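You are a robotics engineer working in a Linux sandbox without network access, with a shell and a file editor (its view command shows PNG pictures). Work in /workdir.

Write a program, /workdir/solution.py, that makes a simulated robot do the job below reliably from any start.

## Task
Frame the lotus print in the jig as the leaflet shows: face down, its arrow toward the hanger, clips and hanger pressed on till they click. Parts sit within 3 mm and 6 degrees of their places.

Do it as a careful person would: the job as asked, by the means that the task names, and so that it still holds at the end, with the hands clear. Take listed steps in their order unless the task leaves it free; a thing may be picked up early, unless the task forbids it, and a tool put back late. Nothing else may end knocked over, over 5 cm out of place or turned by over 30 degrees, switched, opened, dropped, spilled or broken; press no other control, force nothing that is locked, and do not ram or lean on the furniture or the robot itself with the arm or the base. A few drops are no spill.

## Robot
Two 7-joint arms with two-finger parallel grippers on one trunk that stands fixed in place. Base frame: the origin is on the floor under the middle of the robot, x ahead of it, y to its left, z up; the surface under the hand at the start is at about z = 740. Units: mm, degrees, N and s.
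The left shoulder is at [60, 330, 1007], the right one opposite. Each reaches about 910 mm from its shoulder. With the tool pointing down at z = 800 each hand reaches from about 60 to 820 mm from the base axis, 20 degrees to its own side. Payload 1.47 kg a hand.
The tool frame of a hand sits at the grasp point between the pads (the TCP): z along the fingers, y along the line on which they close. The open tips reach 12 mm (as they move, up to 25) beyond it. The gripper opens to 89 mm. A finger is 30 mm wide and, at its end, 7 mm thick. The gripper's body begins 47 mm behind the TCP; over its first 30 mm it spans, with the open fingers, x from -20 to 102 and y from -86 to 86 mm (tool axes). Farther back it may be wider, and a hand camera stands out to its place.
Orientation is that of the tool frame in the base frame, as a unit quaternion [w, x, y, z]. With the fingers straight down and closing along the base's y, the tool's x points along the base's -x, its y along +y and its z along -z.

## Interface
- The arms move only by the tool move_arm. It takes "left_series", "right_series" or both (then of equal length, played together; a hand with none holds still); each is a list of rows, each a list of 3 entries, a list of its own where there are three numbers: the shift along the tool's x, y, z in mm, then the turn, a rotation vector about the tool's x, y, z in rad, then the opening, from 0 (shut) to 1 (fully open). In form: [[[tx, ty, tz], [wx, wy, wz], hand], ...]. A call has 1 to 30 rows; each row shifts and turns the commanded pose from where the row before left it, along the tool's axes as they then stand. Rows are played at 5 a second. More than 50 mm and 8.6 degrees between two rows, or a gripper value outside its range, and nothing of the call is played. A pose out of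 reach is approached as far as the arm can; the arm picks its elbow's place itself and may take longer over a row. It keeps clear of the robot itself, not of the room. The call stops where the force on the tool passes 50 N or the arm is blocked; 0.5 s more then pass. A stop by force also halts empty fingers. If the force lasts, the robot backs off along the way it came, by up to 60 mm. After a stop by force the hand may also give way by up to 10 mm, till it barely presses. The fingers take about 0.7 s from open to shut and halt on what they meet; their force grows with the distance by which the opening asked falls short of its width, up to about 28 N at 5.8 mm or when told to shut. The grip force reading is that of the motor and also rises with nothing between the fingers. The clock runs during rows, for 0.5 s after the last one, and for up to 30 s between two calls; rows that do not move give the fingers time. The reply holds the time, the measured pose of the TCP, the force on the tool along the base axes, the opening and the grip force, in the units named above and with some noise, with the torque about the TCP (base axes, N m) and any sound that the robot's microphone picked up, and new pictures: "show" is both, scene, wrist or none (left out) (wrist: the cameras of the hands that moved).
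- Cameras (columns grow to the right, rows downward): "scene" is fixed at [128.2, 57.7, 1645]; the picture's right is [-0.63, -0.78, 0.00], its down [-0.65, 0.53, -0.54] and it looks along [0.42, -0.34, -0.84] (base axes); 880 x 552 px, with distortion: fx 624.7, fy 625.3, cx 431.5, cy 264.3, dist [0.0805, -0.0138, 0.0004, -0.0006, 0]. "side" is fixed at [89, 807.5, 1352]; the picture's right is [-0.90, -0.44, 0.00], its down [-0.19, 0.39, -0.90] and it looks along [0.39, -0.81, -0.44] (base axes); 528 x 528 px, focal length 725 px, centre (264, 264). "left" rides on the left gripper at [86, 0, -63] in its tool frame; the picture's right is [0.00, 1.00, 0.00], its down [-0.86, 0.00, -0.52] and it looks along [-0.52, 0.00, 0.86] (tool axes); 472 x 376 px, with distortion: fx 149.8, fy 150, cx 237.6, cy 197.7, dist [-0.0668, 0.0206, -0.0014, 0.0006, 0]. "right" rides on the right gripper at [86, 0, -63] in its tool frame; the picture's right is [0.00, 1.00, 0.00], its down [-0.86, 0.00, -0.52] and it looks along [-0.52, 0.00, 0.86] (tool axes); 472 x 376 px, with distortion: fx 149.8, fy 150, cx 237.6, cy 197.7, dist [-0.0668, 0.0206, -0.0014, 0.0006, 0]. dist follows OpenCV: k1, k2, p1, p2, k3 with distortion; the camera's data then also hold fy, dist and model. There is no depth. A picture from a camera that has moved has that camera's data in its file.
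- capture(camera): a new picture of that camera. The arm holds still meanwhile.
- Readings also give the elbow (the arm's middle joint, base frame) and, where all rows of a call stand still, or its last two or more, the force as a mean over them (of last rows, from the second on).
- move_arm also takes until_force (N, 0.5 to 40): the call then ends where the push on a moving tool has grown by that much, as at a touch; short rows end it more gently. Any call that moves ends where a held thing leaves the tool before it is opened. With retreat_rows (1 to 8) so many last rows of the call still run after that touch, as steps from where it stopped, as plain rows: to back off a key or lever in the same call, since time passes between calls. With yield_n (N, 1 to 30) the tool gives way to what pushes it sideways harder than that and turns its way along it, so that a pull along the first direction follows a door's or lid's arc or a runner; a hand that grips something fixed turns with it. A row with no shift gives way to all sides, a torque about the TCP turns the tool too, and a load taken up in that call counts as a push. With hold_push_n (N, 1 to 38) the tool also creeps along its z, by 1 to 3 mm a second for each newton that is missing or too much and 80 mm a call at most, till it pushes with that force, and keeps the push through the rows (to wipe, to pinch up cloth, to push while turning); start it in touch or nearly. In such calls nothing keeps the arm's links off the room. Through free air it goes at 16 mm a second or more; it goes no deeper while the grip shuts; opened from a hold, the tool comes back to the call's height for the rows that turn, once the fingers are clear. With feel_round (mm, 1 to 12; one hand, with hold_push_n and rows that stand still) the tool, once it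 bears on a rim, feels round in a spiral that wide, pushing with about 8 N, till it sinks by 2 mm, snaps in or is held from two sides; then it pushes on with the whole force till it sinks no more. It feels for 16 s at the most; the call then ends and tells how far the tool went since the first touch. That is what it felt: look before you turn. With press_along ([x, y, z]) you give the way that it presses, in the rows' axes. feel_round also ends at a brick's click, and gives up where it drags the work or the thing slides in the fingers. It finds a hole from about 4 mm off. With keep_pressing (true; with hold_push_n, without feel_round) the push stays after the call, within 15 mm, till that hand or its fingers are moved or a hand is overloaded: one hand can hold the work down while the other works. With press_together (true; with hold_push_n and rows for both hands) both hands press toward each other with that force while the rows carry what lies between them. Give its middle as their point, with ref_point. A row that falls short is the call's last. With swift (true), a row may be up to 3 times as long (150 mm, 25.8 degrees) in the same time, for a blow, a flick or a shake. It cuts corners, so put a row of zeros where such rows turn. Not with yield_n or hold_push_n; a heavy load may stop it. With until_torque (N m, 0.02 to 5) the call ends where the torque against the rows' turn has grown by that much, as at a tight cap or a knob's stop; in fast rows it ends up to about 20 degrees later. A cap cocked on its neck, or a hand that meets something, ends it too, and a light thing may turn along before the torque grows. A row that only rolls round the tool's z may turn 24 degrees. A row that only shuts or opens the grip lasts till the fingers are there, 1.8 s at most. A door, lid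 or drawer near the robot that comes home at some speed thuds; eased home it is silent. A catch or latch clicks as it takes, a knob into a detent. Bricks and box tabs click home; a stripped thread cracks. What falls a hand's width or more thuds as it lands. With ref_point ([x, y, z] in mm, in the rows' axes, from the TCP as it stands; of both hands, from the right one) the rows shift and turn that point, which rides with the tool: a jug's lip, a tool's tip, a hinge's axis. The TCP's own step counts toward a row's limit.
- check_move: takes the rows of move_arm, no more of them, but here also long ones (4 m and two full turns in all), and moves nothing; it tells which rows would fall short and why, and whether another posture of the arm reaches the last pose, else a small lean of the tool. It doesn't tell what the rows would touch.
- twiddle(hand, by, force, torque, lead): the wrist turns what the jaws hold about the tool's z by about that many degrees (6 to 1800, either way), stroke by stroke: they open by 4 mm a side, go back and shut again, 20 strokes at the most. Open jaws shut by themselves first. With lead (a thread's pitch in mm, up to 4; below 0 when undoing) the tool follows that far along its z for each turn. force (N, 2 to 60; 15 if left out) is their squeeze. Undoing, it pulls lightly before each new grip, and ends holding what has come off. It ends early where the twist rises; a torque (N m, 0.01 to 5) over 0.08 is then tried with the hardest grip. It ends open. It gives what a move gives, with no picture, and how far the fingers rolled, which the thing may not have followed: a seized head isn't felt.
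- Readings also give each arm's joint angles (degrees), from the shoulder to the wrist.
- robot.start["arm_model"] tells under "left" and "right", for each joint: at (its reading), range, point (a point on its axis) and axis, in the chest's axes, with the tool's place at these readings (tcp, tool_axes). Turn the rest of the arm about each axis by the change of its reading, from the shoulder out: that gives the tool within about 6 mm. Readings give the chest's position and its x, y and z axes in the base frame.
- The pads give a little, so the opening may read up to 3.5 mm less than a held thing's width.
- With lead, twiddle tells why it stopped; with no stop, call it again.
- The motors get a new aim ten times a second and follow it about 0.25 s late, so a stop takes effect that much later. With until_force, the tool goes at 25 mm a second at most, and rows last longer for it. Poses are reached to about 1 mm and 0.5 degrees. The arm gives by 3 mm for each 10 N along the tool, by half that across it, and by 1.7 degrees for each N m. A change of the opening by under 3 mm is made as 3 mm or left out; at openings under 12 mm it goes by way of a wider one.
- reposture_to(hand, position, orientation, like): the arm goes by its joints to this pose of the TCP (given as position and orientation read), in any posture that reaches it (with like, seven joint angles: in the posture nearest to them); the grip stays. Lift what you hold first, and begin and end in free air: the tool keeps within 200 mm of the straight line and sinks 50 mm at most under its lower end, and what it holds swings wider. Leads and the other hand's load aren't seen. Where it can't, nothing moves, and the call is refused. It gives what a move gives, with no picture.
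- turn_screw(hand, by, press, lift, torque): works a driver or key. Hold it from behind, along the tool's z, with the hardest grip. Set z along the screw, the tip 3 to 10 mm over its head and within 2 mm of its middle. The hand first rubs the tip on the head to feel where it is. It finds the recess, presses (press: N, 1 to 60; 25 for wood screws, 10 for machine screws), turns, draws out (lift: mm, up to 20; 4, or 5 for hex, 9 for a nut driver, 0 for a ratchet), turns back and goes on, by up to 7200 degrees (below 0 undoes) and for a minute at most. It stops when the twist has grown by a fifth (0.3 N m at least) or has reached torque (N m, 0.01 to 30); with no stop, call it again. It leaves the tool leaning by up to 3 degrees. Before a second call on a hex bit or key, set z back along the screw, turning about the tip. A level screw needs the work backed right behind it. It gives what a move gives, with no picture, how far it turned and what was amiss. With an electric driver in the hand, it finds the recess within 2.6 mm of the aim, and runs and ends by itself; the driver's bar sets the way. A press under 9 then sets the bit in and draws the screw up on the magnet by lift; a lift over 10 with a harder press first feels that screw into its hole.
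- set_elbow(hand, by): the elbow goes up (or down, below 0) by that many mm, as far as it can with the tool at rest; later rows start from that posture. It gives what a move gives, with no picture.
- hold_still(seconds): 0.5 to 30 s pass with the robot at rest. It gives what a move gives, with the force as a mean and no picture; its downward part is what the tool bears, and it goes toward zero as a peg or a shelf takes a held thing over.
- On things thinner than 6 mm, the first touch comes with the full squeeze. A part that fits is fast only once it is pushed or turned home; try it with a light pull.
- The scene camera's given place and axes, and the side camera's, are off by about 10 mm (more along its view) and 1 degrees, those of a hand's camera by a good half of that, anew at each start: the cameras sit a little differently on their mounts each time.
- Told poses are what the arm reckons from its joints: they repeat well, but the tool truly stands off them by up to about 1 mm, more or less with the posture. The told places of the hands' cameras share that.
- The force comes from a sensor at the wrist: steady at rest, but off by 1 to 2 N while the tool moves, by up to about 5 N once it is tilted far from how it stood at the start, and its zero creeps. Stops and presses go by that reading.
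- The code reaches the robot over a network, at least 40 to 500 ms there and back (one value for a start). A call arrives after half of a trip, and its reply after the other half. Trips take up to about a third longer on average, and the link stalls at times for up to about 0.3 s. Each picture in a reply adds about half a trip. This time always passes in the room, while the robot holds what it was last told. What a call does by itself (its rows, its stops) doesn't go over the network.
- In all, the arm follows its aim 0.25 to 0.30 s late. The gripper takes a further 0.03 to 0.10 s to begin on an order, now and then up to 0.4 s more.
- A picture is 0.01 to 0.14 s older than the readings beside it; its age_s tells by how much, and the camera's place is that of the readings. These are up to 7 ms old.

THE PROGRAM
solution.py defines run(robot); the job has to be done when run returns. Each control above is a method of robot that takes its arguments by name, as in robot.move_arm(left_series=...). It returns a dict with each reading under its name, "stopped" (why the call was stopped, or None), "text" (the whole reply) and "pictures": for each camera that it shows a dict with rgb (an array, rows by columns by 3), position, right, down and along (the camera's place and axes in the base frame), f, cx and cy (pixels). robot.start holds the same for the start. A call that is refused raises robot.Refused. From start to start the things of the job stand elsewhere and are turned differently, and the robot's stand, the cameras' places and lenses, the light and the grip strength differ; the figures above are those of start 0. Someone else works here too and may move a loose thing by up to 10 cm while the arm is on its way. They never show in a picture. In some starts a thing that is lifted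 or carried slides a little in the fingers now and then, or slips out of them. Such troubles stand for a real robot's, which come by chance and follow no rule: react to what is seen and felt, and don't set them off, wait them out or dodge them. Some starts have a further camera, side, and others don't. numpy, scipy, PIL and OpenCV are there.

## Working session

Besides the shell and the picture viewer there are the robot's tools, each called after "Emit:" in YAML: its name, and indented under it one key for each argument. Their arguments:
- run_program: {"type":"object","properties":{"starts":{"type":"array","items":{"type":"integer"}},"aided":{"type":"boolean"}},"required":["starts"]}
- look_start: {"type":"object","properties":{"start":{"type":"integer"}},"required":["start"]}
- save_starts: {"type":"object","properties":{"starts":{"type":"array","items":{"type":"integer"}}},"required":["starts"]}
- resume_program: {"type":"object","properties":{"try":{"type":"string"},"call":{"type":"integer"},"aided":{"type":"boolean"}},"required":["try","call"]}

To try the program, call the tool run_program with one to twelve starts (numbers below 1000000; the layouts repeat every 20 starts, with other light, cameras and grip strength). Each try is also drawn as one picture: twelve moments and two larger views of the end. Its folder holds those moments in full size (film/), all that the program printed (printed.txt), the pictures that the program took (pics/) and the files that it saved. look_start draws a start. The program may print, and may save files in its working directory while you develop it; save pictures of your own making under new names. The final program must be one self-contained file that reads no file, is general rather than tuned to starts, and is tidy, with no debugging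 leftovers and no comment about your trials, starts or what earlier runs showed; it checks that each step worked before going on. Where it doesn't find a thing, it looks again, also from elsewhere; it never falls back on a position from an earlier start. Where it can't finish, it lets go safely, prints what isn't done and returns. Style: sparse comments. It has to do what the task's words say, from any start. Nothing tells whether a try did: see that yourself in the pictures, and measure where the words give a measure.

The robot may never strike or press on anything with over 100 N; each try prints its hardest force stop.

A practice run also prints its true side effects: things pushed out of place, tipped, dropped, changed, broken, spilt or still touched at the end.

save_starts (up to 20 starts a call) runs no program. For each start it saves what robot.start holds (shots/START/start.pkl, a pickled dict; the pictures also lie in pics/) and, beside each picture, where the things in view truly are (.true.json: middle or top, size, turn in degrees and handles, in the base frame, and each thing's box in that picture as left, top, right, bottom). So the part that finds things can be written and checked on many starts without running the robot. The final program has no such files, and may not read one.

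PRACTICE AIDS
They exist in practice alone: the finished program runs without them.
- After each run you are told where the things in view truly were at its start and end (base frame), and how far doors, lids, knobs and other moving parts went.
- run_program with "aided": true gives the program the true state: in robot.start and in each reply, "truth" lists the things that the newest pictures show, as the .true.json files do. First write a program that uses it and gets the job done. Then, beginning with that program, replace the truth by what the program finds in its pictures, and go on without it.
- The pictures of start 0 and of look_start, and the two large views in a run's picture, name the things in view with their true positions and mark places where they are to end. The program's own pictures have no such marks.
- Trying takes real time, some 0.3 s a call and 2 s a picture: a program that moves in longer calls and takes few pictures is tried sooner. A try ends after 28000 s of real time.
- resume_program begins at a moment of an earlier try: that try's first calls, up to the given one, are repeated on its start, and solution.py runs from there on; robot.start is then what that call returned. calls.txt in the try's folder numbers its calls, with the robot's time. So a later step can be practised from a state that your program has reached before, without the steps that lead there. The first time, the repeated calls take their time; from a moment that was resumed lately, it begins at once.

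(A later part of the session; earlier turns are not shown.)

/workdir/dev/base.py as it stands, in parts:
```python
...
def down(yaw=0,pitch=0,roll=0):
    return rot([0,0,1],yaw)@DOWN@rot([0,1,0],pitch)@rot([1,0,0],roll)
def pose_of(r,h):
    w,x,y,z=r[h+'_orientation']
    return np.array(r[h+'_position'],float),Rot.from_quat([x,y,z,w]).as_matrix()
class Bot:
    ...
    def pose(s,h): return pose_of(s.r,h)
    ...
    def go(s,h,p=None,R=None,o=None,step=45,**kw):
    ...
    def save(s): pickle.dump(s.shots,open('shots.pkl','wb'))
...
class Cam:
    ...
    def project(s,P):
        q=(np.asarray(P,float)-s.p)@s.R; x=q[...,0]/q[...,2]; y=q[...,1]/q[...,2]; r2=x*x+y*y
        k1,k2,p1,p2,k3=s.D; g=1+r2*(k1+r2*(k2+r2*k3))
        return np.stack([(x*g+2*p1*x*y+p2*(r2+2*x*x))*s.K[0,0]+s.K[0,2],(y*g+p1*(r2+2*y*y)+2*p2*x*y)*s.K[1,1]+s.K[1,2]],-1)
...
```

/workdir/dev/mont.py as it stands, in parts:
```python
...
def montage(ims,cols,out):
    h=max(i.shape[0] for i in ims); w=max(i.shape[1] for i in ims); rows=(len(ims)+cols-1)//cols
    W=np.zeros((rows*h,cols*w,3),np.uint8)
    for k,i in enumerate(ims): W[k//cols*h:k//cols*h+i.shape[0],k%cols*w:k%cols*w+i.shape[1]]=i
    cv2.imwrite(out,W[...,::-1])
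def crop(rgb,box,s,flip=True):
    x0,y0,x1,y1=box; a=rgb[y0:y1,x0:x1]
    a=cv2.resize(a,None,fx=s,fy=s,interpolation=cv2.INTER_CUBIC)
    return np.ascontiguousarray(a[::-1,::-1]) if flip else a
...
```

View /workdir/v/a.png

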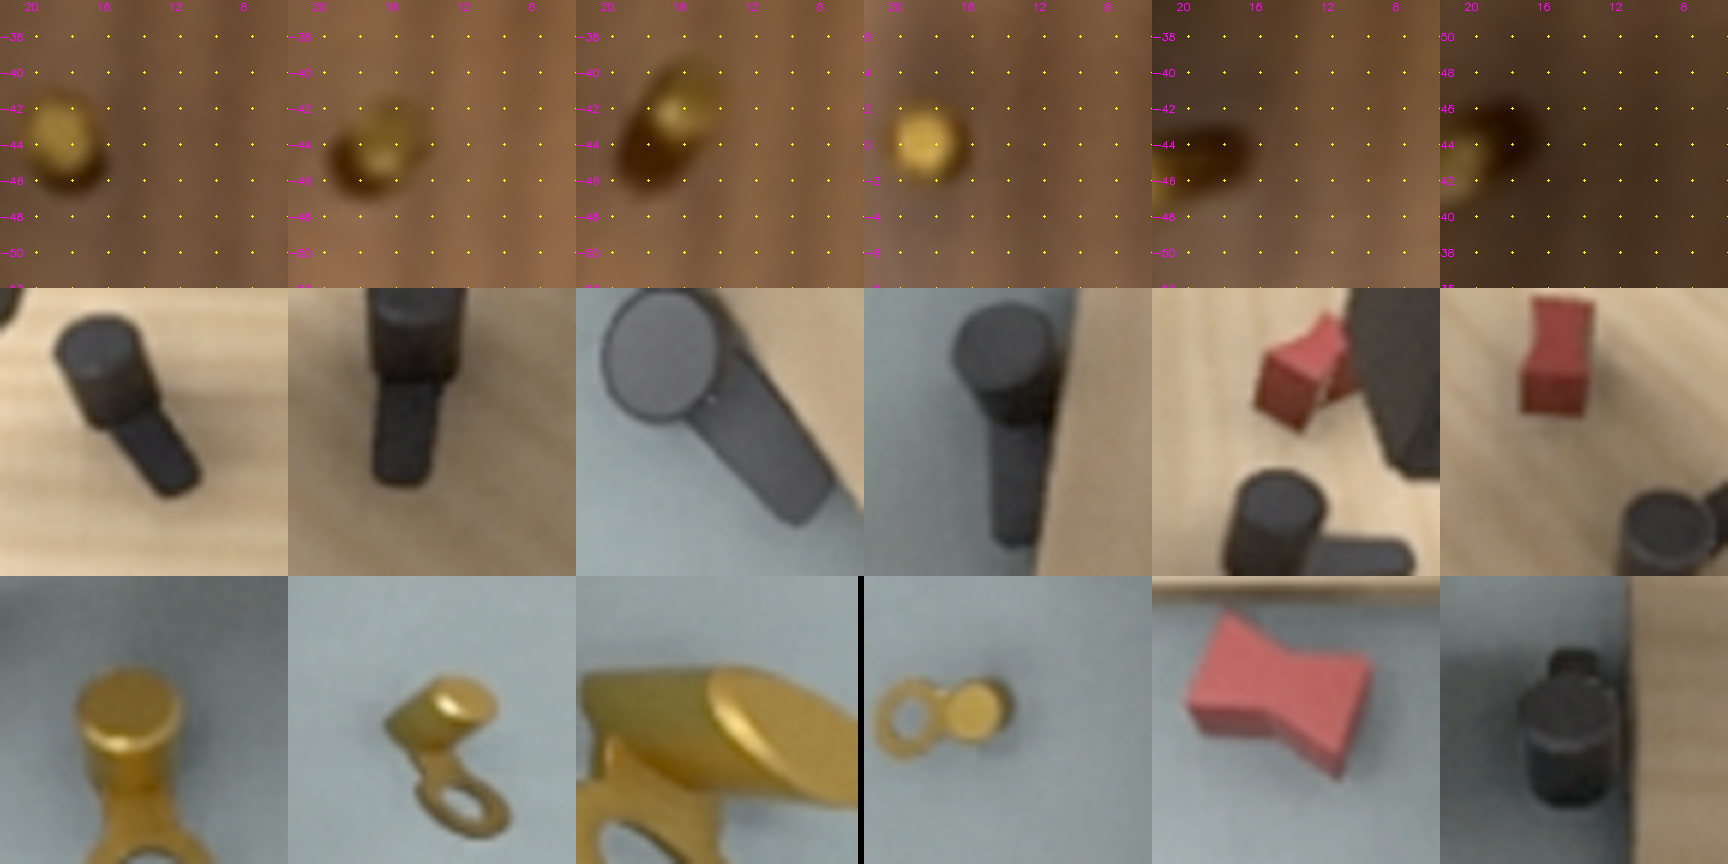

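View /workdir/v/b.png

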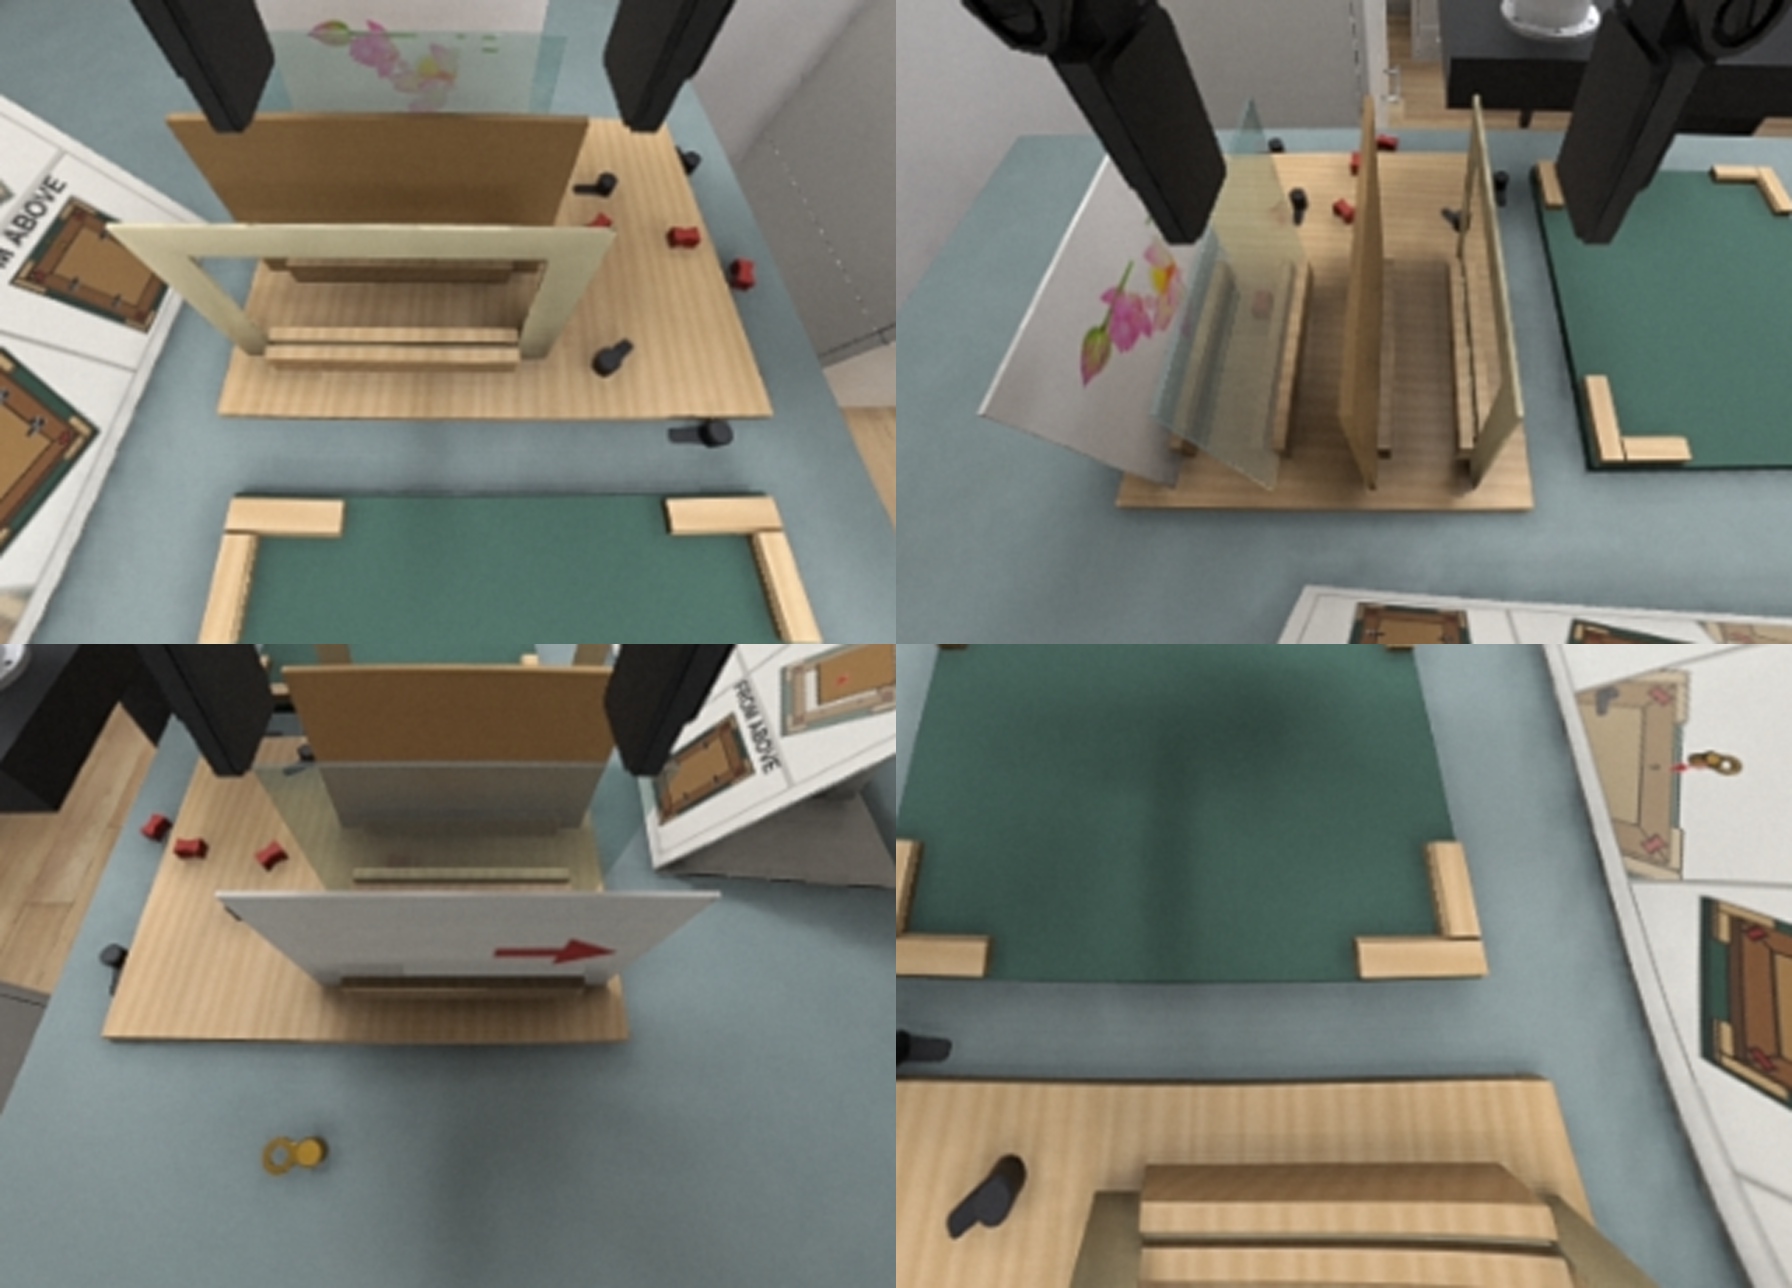

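```bash
cd /workdir
cat > dev/e1.py <<'EOF'
def run(robot):
    b=Bot(robot)
    T={t['name']:np.array(t['centre']) for t in robot.start['truth']}
    b.go('left',[400,400,1000],down(0))
    J=T['green framing jig']
    cp,cR=b.pose('right')
    def mv(p,R=None,o=0.2,step=45,**kw):
        nonlocal cp,cR
        R=cR if R is None else R; p=np.array(p,float)
        rows=b.rows('right',p,R,o,step,(cp,cR)); b.r=robot.move_arm(right_series=rows,**kw); d=p-cp; cp,cR=p,R
        q,Q=b.pose('right'); print(d.round(1),'err',(q-p).round(2),np.degrees(Rot.from_matrix(Q@R.T).as_rotvec()).round(2),b.r['time_s'],b.r['right_ft_force'],b.r['stopped'] and b.r['text'][:300])
    mv([J[0],J[1],1000],down(40))
    mv([J[0],J[1],820])
    for d in ([0,0,0],[0,0,0],[.3,0,0],[.3,0,0],[.3,0,0],[.3,0,0],[-.3,0,0],[-.3,0,0],[-.3,0,0],[-.3,0,0],[0,.5,0],[0,.5,0],[0,-.5,0],[0,-.5,0],[0,0,-1],[0,0,-1],[0,0,-5],[0,0,5],[0,0,-5],[0,0,-20],[0,0,20],[20,0,0],[-20,0,0],[0,20,0],[0,-20,0],[0,0,-20]):
        mv(cp+d)
    mv([J[0],J[1],770],step=1,until_force=2)
    for i in range(2):
        b.r=robot.hold_still(seconds=0.5); print(b.r['right_position'],b.r['right_ft_force'])
    cp,cR=b.pose('right')
    for i in range(6): mv(cp+[0,0,-0.5])
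    mv(cp+[0,0,10])
    b.r=robot.move_arm(right_series=[[[0,0,0],[0,0,0],0.2]]*10,hold_push_n=5); print(b.r['text'])
    cp,cR=b.pose('right')
    mv(cp+[0,0,10])
    print(robot.check_move(right_series=[[[-400,0,0],[0,0,0],0.2]]))
    b.save()
EOF
cat dev/base.py dev/e1.py > solution.py
```

```text
(no output)
```

Emit:
run_program:
  starts: [2]
  aided: true

```text
start 2: the program ran to its end; ended at 48 s after 42 calls; force stops 0; side effects: none; picture: runs/005_start2/film.png
truly, at the start (base frame, mm): green framing jig middle [608.0, -290.0, 750.0], turned -90.0 degrees; long frame bar middle [664.0, 96.0, 756.0], turned -9.0 degrees; pinned short frame bar middle [639.0, 31.0, 756.0], turned 172.0 degrees; long frame bar middle [643.0, -34.0, 756.0], turned -9.0 degrees; plain short frame bar middle [633.0, -99.0, 754.0], turned -9.0 degrees; clear pane middle [668.0, -597.0, 812.0], turned 90.0 degrees; cream window mount middle [668.0, -477.0, 811.0], turned 90.0 degrees; lotus print middle [668.0, -657.0, 811.0], turned 90.0 degrees; brown backing board middle [668.0, -535.0, 811.0], turned 176.0 degrees; red dovetail key middle [538.0, -612.0, 754.0], turned -108.0 degrees; red dovetail key middle [489.0, -607.0, 754.0], turned -28.0 degrees; red dovetail key middle [451.0, -516.0, 754.0], turned -161.0 degrees; red dovetail key middle [512.0, -472.0, 754.0], turned -91.0 degrees; black frame clip middle [552.0, -445.0, 755.0], turned 67.0 degrees; black frame clip middle [528.0, -512.0, 755.0], turned -90.0 degrees; black frame clip middle [441.0, -649.0, 747.0], turned -172.0 degrees
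truly, at the end (base frame, mm): green framing jig middle [608.0, -290.0, 750.0], turned -90.0 degrees; long frame bar middle [664.0, 96.0, 756.0], turned -9.0 degrees; pinned short frame bar middle [639.0, 31.0, 756.0], turned 172.0 degrees; long frame bar middle [643.0, -34.0, 756.0], turned -9.0 degrees; plain short frame bar middle [633.0, -99.0, 754.0], turned -9.0 degrees; clear pane middle [668.0, -597.0, 812.0], turned 90.0 degrees; cream window mount middle [668.0, -477.0, 811.0], turned 90.0 degrees; lotus print middle [668.0, -657.0, 811.0], turned 90.0 degrees; brown backing board middle [668.0, -535.0, 811.0], turned 176.0 degrees; red dovetail key middle [538.0, -612.0, 754.0], turned -108.0 degrees; red dovetail key middle [489.0, -607.0, 754.0], turned -28.0 degrees; red dovetail key middle [451.0, -516.0, 754.0], turned -161.0 degrees; red dovetail key middle [512.0, -472.0, 754.0], turned -91.0 degrees; black frame clip middle [552.0, -445.0, 755.0], turned 67.0 degrees; black frame clip middle [528.0, -512.0, 755.0], turned -90.0 degrees; black frame clip middle [441.0, -649.0, 747.0], turned -172.0 degrees
ow 1: the arm is stretched; short by 196.0 mm and 0.0 degrees; no clear posture reaches the last pose from here)', 'truth': [{'name': 'green framing jig', 'centre': [608.0, -290.0, 750.0], 'size': [223.0, 274.0, 20.0], 'yaw': -90.0, 'tilt': 0, 'foot_top_z': [740.0, 760.0]}, {'name': 'long frame bar', 'centre': [664.0, 96.0, 756.0], 'size': [236.0, 34.0, 21.0], 'yaw': -9.0, 'tilt': 0, 'foot_top_z': [746.0, 767.0]}, {'name': 'pinned short frame bar', 'centre': [639.0, 31.0, 756.0], 'size': [185.0, 34.0, 21.0], 'yaw': 172.0, 'tilt': 0, 'foot_top_z': [746.0, 767.0]}, {'name': 'long frame bar', 'centre': [643.0, -34.0, 756.0], 'size': [236.0, 34.0, 21.0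], 'yaw': -9.0, 'tilt': 0, 'foot_top_z': [746.0, 767.0]}, {'name': 'plain short frame bar', 'centre': [633.0, -99.0, 754.0], 'size': [185.0, 34.0, 16.0], 'yaw': -9.0, 'tilt': 0, 'foot_top_z': [746.0, 762.0]}, {'name': 'clear pane', 'centre': [668.0, -597.0, 812.0], 'size': [127.0, 178.0, 3.0], 'yaw': 90.0, 'tilt': 92, 'foot_top_z': [748.0, 875.0]}, {'name': 'cream window mount', 'centre': [668.0, -477.0, 811.0], 'size': [127.0, 178.0, 2.0], 'yaw': 90.0, 'tilt': 92, 'foot_top_z': [748.0, 875.0]}, {'name': 'lotus print', 'centre': [668.0, -657.0, 811.0], 'size': [127.0, 178.0, 2.0], 'yaw': 90.0, 'tilt': 92, 'foot_top_z': [748.0, 875.0]}, {'name': 'brown backing board', 'centre': [668.0, -535.0, 811.0], 'size': [127.0, 178.0, 4.0], 'yaw': 176.0, 'tilt': 90, 'foot_top_z': [748.0, 875.0]}, {'name': 'red dovetail key', 'centre': [538.0, -612.0, 754.0], 'size': [18.0, 12.0, 12.0], 'yaw': -108.0, 'tilt': 0, 'foot_top_z': [748.0, 760.0]}, {'name': 'red dovetail key', 'centre': [489.0, -607.0, 754.0], 'size': [18.0, 12.0, 12.0], 'yaw': -28.0, 'tilt': 0, 'foot_top_z': [748.0, 760.0]}, {'name': 'red dovetail key', 'centre': [451.0, -516.0, 754.0], 'size': [18.0, 12.0, 12.0], 'yaw': -161.0, 'tilt': 0, 'foot_top_z': [748.0, 760.0]}, {'name': 'red dovetail key', 'centre': [512.0, -472.0, 754.0], 'size': [18.0, 12.0, 12.0], 'yaw': -91.0, 'tilt': 0, 'foot_top_z': [748.0, 760.0]}, {'name': 'black frame clip', 'centre': [552.0, -445.0, 755.0], 'size': [14.0, 31.0, 14.0], 'yaw': 67.0, 'tilt': 0, 'foot_top_z': [748.0, 762.0]}, {'name': 'black frame clip', 'centre': [528.0, -512.0, 755.0], 'size': [14.0, 31.0, 14.0], 'yaw': -90.0, 'tilt': 0, 'foot_top_z': [748.0, 762.0]}, {'name': 'black frame clip', 'centre': [441.0, -649.0, 747.0], 'size': [14.0, 31.0, 14.0], 'yaw': -172.0, 'tilt': 0, 'foot_top_z':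 [740.0, 754.0]}], 'pictures': {}}
```

```bash
cd /workdir; cut -c1-330 runs/005_start2/printed.txt | head -42; tail -3 runs/005_start2/printed.txt | cut -c1-900
```

```text
[220.1 220.3 -58.6] err [-1.1 -1.   0.9] [-0.28 -0.23 -0.01] 6.1 [-0.2, 0.3, -0.3] None
[   0.    0. -180.] err [-0.9  0.7  1.2] [-0.15  0.07  0.13] 7.5 [0.4, 0.7, 0.3] None
[0. 0. 0.] err [ 0.   0.  -0.3] [-0.04  0.11 -0.01] 9.2 [0.4, 0.0, -0.1] None
[0. 0. 0.] err [ 0.   0.  -0.2] [ 0.    0.   -0.01] 10.0 [0.2, -0.1, -0.1] None
[0.3 0.  0. ] err [ 0.7  0.  -0.2] [-0.04  0.11 -0.01] 10.8 [-0.1, 0.0, -0.1] None
[0.3 0.  0. ] err [ 0.4  0.1 -0.3] [ 0.    0.   -0.01] 11.7 [0.0, 0.0, 0.0] None
[0.3 0.  0. ] err [ 0.1  0.1 -0.2] [ 0.    0.   -0.01] 12.5 [0.0, 0.2, -0.1] None
[0.3 0.  0. ] err [-0.2  0.1 -0.3] [ 0.    0.   -0.01] 13.4 [-0.1, 0.2, -0.3] None
[-0.3  0.   0. ] err [ 0.1  0.1 -0.3] [ 0.    0.   -0.01] 14.2 [0.2, 0.4, -0.2] None
[-0.3  0.   0. ] err [ 0.4  0.1 -0.3] [ 0.    0.   -0.01] 15.1 [0.2, 0.1, -0.2] None
[-0.3  0.   0. ] err [ 0.7  0.1 -0.3] [ 0.    0.   -0.01] 15.9 [-0.1, 0.0, 0.0] None
[-0.3  0.   0. ] err [ 0.  -0.2 -0.3] [ 0.    0.   -0.01] 16.7 [0.2, 0.4, -0.2] None
[0.  0.5 0. ] err [ 0.1 -0.8 -0.2] [ 0.    0.   -0.01] 17.6 [0.1, 0.5, -0.3] None
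[0.  0.5 0. ] err [-0.2 -0.2 -0.2] [ 0.    0.   -0.01] 18.4 [0.1, 0.3, -0.1] None
[ 0.  -0.5  0. ] err [-0.2  0.2 -0.1] [ 0.    0.   -0.01] 19.3 [0.3, 0.2, 0.0] None
[ 0.  -0.5  0. ] err [-0.2 -0.3 -0.2] [ 0.    0.   -0.01] 20.1 [0.2, 0.1, 0.3] None
[ 0.  0. -1.] err [ 0.1  0.  -0.3] [ 0.    0.   -0.01] 20.9 [-0.2, 0.1, 0.1] None
[ 0.  0. -1.] err [-0.1 -0.2 -0.3] [ 0.    0.   -0.01] 21.8 [0.1, 0.1, 0.1] None
[ 0.  0. -5.] err [ 0.3 -0.2 -0.1] [ 0.    0.   -0.01] 22.6 [0.4, 0.2, -0.3] None
[0. 0. 5.] err [-0.2  0.  -0.4] [-0.11 -0.04 -0.01] 23.5 [0.3, 0.2, -0.3] None
[ 0.  0. -5.] err [ 0.2  0.3 -0.1] [-0.04  0.11 -0.01] 24.3 [0.0, 0.3, -0.2] None
[  0.   0. -20.] err [-0.2  0.4  0.3] [-0.04  0.11 -0.01] 25.1 [0.7, 0.1, 0.0] None
[ 0.  0. 20.] err [ 0.   0.  -0.3] [ 0.    0.   -0.01] 26.0 [0.1, 0.2, 0.0] None
[20.  0.  0.] err [0.5 0.  0.3] [0.07 0.15 0.13] 26.8 [0.0, 0.2, 0.1] None
[-20.   0.   0.] err [-0.7 -0.1 -0.1] [-0.11 -0.04 -0.01] 27.7 [0.2, -0.3, 0.2] None
[ 0. 20.  0.] err [-0.5 -0.9  0. ] [ 0.    0.   -0.01] 29.3 [0.2, 0.1, 0.0] None
[  0. -20.   0.] err [0.  0.5 0. ] [0.   0.   0.13] 30.1 [0.2, 0.5, -0.3] None
[  0.   0. -20.] err [0.3 0.3 0.5] [ 0.    0.   -0.01] 31.8 [0.1, 0.4, -0.3] None
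[  0.   0. -23.] err [0.3 0.  6.8] [ 0.    0.   -0.01] 36.1 [0.4, 0.3, 0.7] time_s: 36.1
left_position: [400.3, 399.9, 998.9]
left_orientation: [0.0, 0.0, 1.0, 0.0]
left_ft_force: [-0.5, -0.3, -0.1]
left_moment: [0.03, -0.09, 0.01]
left_grip_width: 88.7
left_finger_force: 0.0
left_joint angles: [29.0, -31.0, -33.9, 135.2, -17.6, 72.1, -175.4]
left_elbow: [-25.1, 411.1, 1281
[608.3, -290.0, 776.8] [0.3, 0.0, 0.2]
[608.3, -290.0, 776.8] [0.2, 0.2, 0.3]
[ 0.   0.  -0.5] err [0.  0.  0.5] [0. 0. 0.] 39.1 [0.3, 0.2, -0.1] None
[ 0.   0.  -0.5] err [0.1 0.  1. ] [0. 0. 0.] 40.0 [-0.5, 0.0, 2.5] None
[ 0.   0.  -0.5] err [0.1 0.  1.5] [0. 0. 0.] 40.8 [-0.4, 0.0, 2.7] None
chest axes: [[1.0, 0.0, 0.0001], [0.0, 1.0, 0.0], [-0.0001, 0.0, 1.0]]
[ 0.  0. 10.] err [-0.7 -0.3 -2.7] [0. 0. 0.] 47.7 [0.2, 0.1, -0.2] None
{'stopped': None, 'text': 'right hand would fall short: row 1 (row 1: the arm is stretched; short by 196.0 mm and 0.0 degrees; no clear posture reaches the last pose from here)', 'right hand would fall short': 'row 1 (row 1: the arm is stretched; short by 196.0 mm and 0.0 degrees; no clear posture reaches the last pose from here)', 'truth': [{'name': 'green framing jig', 'centre': [608.0, -290.0, 750.0], 'size': [223.0, 274.0, 20.0], 'yaw': -90.0, 'tilt': 0, 'foot_top_z': [740.0, 760.0]}, {'name': 'long frame bar', 'centre': [664.0, 96.0, 756.0], 'size': [236.0, 34.0, 21.0], 'yaw': -9.0, 'tilt': 0, 'foot_top_z': [746.0, 767.0]}, {'name': 'pinned short frame bar', 'centre': [639.0, 31.0, 756.0], 'size': [185.0, 34.0, 21.0], 'yaw': 172.0, 'tilt': 0, 'foot_top_z': [746.0, 767.0]}, {'name': 'long frame bar', 'centre': [643.0, -34.0, 756.0], 'size': [236.0, 34.0, 21.0], 'yaw': -9.0, 'tilt': 0
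```

```bash
cd /workdir
df -h /workdir | tail -1; python3 - <<'EOF'
import sys; sys.path.insert(0,'/workdir/dev')
from base import *; from mont import *
np.set_printoptions(suppress=True,linewidth=200)
ims=[]
for s in range(20):
    d=pickle.load(open(f'/workdir/shots/{s}/start.pkl','rb')); p,R=pose_of(d,'right'); pic=d['pictures']['right']; c=Cam(pic)
    xs,ys=np.meshgrid(np.arange(400,720,5.),np.arange(-900,200,5.)); P=np.stack([xs,ys,xs*0+740],-1).reshape(-1,3)
    uv=c.project(P).round().astype(int); ok=(uv[:,0]>0)&(uv[:,0]<pic['rgb'].shape[1])&(uv[:,1]>0)&(uv[:,1]<230); col=pic['rgb'][uv[ok,1],uv[ok,0]].astype(float)+1
    u=np.log(col[:,0]/col[:,1]); v=np.log(col[:,2]/col[:,1]); t=(u<-0.03)&(u>-0.3)&(v>-0.12)&(col[:,1]>70)
    print(s,(R.T@(c.p-p)).round(1),(R.T@c.R[:,2]).round(3),pic['rgb'].shape[:2],pic['f'],pic['cx'],pic['cy'],pic['dist'][:2],np.median(col[t],0),p.round(0),pose_of(d,'left')[0].round(0),d['right_joint angles'][6], np.round(d['chest position']))
    ims.append(crop(pic['rgb'],(0,0,472,376),0.8))
montage(ims,5,'/workdir/v/a.png')
print(d['arm_model']['right']['point'][0])
S=pickle.load(open('/workdir/runs/004_start1/shots.pkl','rb'))
for s in S[:12]+S[21:36:2]: print(s['reading']['right_position'],s['reading']['right_joint angles'])
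EOF
```

```text
/dev/vda        252G  1.6G   80G   2% /
0 [ 85.9  -0.  -63.6] [-0.516 -0.001  0.856] (376, 472) 149.8 237.6 197.7 [-0.0668  0.0206] [106. 115. 115.] [ 442. -482. 1081.] [ 462.  -22. 1005.] 147.6 [   0.   -0. 1007.]
1 [ 85.8  -0.1 -63.6] [-0.518 -0.001  0.855] (376, 472) 149.8 237.6 197.7 [-0.0668  0.0206] [134. 149. 149.] [ 318. -473. 1039.] [ 516.  -14. 1043.] 137.2 [   0.    0. 1007.]
2 [ 86.2  -0.2 -63.6] [-0.518 -0.001  0.856] (376, 472) 149.8 237.6 197.7 [-0.0668  0.0206] [135. 146. 144.] [ 388. -510. 1059.] [ 388.  -53. 1088.] 140.8 [   0.   -0. 1007.]
3 [ 86.6  -0.8 -63.6] [-0.517 -0.     0.856] (376, 472) 149.8 237.6 197.7 [-0.0668  0.0206] [114. 121. 119.] [ 468. -463. 1075.] [ 458.  -70. 1008.] 153.8 [  -0.   -0. 1007.]
4 [ 85.9  -0.3 -63.9] [-0.517 -0.001  0.856] (376, 472) 149.8 237.6 197.7 [-0.0668  0.0206] [114. 125. 129.] [ 356. -459. 1012.] [454. -87. 990.] 138.7 [  -0.   -0. 1007.]
5 [ 86.3   0.2 -63.8] [-0.517 -0.     0.856] (376, 472) 149.8 237.6 197.7 [-0.0668  0.0206] [111. 116. 113.] [ 395. -512. 1062.] [ 457.  -70. 1036.] 139.9 [  -0.    0. 1007.]
6 [ 85.9   0.3 -63.9] [-0.517  0.     0.856] (376, 472) 149.8 237.6 197.7 [-0.0668  0.0206] [125. 131. 124.] [ 375. -472. 1079.] [529. -29. 982.] 139.6 [  -0.    0. 1007.]
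7 [ 85.8   0.1 -63.4] [-0.517  0.001  0.856] (376, 472) 149.8 237.6 197.7 [-0.0668  0.0206] [117. 127. 127.] [ 401. -500. 1067.] [ 391.  -32. 1053.] 141.2 [  -0.    0. 1007.]
8 [ 86.4  -0.3 -63.9] [-0.516 -0.001  0.857] (376, 472) 149.8 237.6 197.7 [-0.0668  0.0206] [132. 145. 148.] [ 187. -710. 1032.] [462. -29. 986.] 107.8 [  -0.   -0. 1007.]
9 [ 86.1  -0.1 -63.6] [-0.518 -0.001  0.855] (376, 472) 149.8 237.6 197.7 [-0.0668  0.0206] [124. 130. 125.] [ 365. -456. 1088.] [ 462.  -28. 1027.] 140.7 [  -0.    0. 1007.]
10 [ 86.2  -0.5 -63.5] [-0.517  0.001  0.856] (376, 472) 149.8 237.6 197.7 [-0.0668  0.0206] [ 99. 108. 107.] [ 421. -483. 1054.] [ 463.   -5. 1047.] 145.3 [   0.    0. 1007.]
11 [ 85.7   0.2 -63.5] [-0.517  0.001  0.856] (376, 472) 149.8 237.6 197.7 [-0.0668  0.0206] [150. 160. 162.] [ 377. -432. 1086.] [ 462.  -24. 1030.] 144.0 [  -0.    0. 1007.]
12 [ 86.3   0.3 -63.6] [-0.517 -0.     0.856] (376, 472) 149.8 237.6 197.7 [-0.0668  0.0206] [116. 123. 120.] [ 357. -539. 1087.] [ 492.  -18. 1017.] 137.8 [   0.   -0. 1007.]
13 [ 84.3  -0.6 -59.9] [-0.515 -0.001  0.857] (376, 472) 149.8 237.6 197.7 [-0.0668  0.0206] [105. 118. 121.] [ 403. -480. 1088.] [ 390.  -34. 1078.] 142.6 [  -0.   -0. 1007.]
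14 [ 86.4   0.1 -63.6] [-0.517 -0.001  0.856] (376, 472) 149.8 237.6 197.7 [-0.0668  0.0206] [115. 127. 126.] [ 319. -481. 1038.] [ 458.  -66. 1000.] 136.4 [   0.    0. 1007.]
15 [ 85.7   0.3 -63.7] [-0.518 -0.001  0.856] (376, 472) 149.8 237.6 197.7 [-0.0668  0.0206] [109. 118. 117.] [ 372. -522. 1081.] [462. -24. 990.] 139.9 [  -0.   -0. 1007.]
16 [ 86.3   0.3 -63.7] [-0.516 -0.001  0.856] (376, 472) 149.8 237.6 197.7 [-0.0668  0.0206] [126. 144. 146.] [ 332. -474. 1005.] [ 389.  -44. 1087.] 136.8 [  -0.   -0. 1007.]
17 [ 86.    0.3 -63.4] [-0.517 -0.001  0.856] (376, 472) 149.8 237.6 197.7 [-0.0668  0.0206] [117. 125. 124.] [ 382. -515. 1085.] [ 456.  -78. 1013.] 139.5 [   0.    0. 1007.]
18 [ 86.3  -0.2 -63.8] [-0.518  0.     0.856] (376, 472) 149.8 237.6 197.7 [-0.0668  0.0206] [116. 121. 117.] [ 432. -473.  996.] [ 392.  -26. 1074.] 144.3 [  -0.    0. 1007.]
19 [ 86.7   0.2 -63.5] [-0.517  0.001  0.856] (376, 472) 149.8 237.6 197.7 [-0.0668  0.0206] [115. 129. 138.] [ 364. -545. 1087.] [ 389.  -44. 1078.] 138.4 [  -0.   -0. 1007.]
[60.0, -330.0, 0.0]
[529.9, -267.4, 916.1] [-15.7, 17.1, 27.6, 104.1, -10.2, 76.2, 175.4]
[508.2, -264.0, 917.1] [-17.0, 3.7, 32.4, 121.9, -19.0, 60.8, 115.7]
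[507.3, -288.0, 917.2] [-21.2, -0.9, 26.5, 126.5, 0.4, 53.9, 49.6]
[481.6, -290.5, 896.6] [-15.1, -12.7, 21.4, 147.1, 5.7, 30.1, 2.3]
[508.0, -317.4, 896.2] [-7.0, 1.8, 2.3, 127.7, 18.9, 53.0, -106.5]
[507.9, -332.6, 843.2] [-17.0, 11.8, 4.7, 126.3, 35.3, 54.8, -126.6]
[536.0, -272.2, 873.0] [-2.0, 4.2, 7.0, 131.2, 9.9, 36.8, -47.2]
[544.3, -249.4, 852.9] [5.4, 7.7, 4.4, 131.2, -4.0, 31.6, 13.1]
[545.7, -288.1, 873.2] [8.8, 6.7, -1.2, 127.3, -12.1, 40.6, 61.2]
[508.1, -286.3, 882.7] [12.2, 3.8, -2.4, 127.2, -12.9, 51.5, 107.8]
[450.1, -298.0, 873.4] [11.4, -1.5, -3.6, 133.9, -7.4, 55.8, 147.5]
[442.5, -234.6, 837.2] [-74.7, -37.8, 86.9, 139.4, 48.6, 54.8, 148.1]
[475.1, -53.5, 809.0] [-86.7, -48.8, 109.6, 112.3, 51.9, 65.8, 158.9]
[479.5, -59.8, 799.5] [-89.4, -40.6, 118.2, 116.2, 40.4, 52.8, 96.8]
[526.0, -79.6, 803.1] [-105.7, -28.6, 134.7, 122.0, 28.2, 31.4, 10.8]
[469.8, -69.0, 799.5] [-120.6, -20.4, 150.9, 123.9, 23.1, 40.2, -106.0]
[541.8, -486.6, 936.6] [-143.4, -16.5, 120.5, 110.6, 15.9, 62.2, -119.7]
[560.0, -639.5, 940.4] [-155.9, -52.1, 99.6, 90.6, 49.4, 77.4, 30.1]
[413.7, -545.4, 837.4] [-127.1, -64.0, 85.4, 132.8, 67.2, 75.7, 91.8]
[379.8, -613.5, 797.0] [-142.7, -52.4, 97.4, 132.2, 64.2, 60.9, 4.6]
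```

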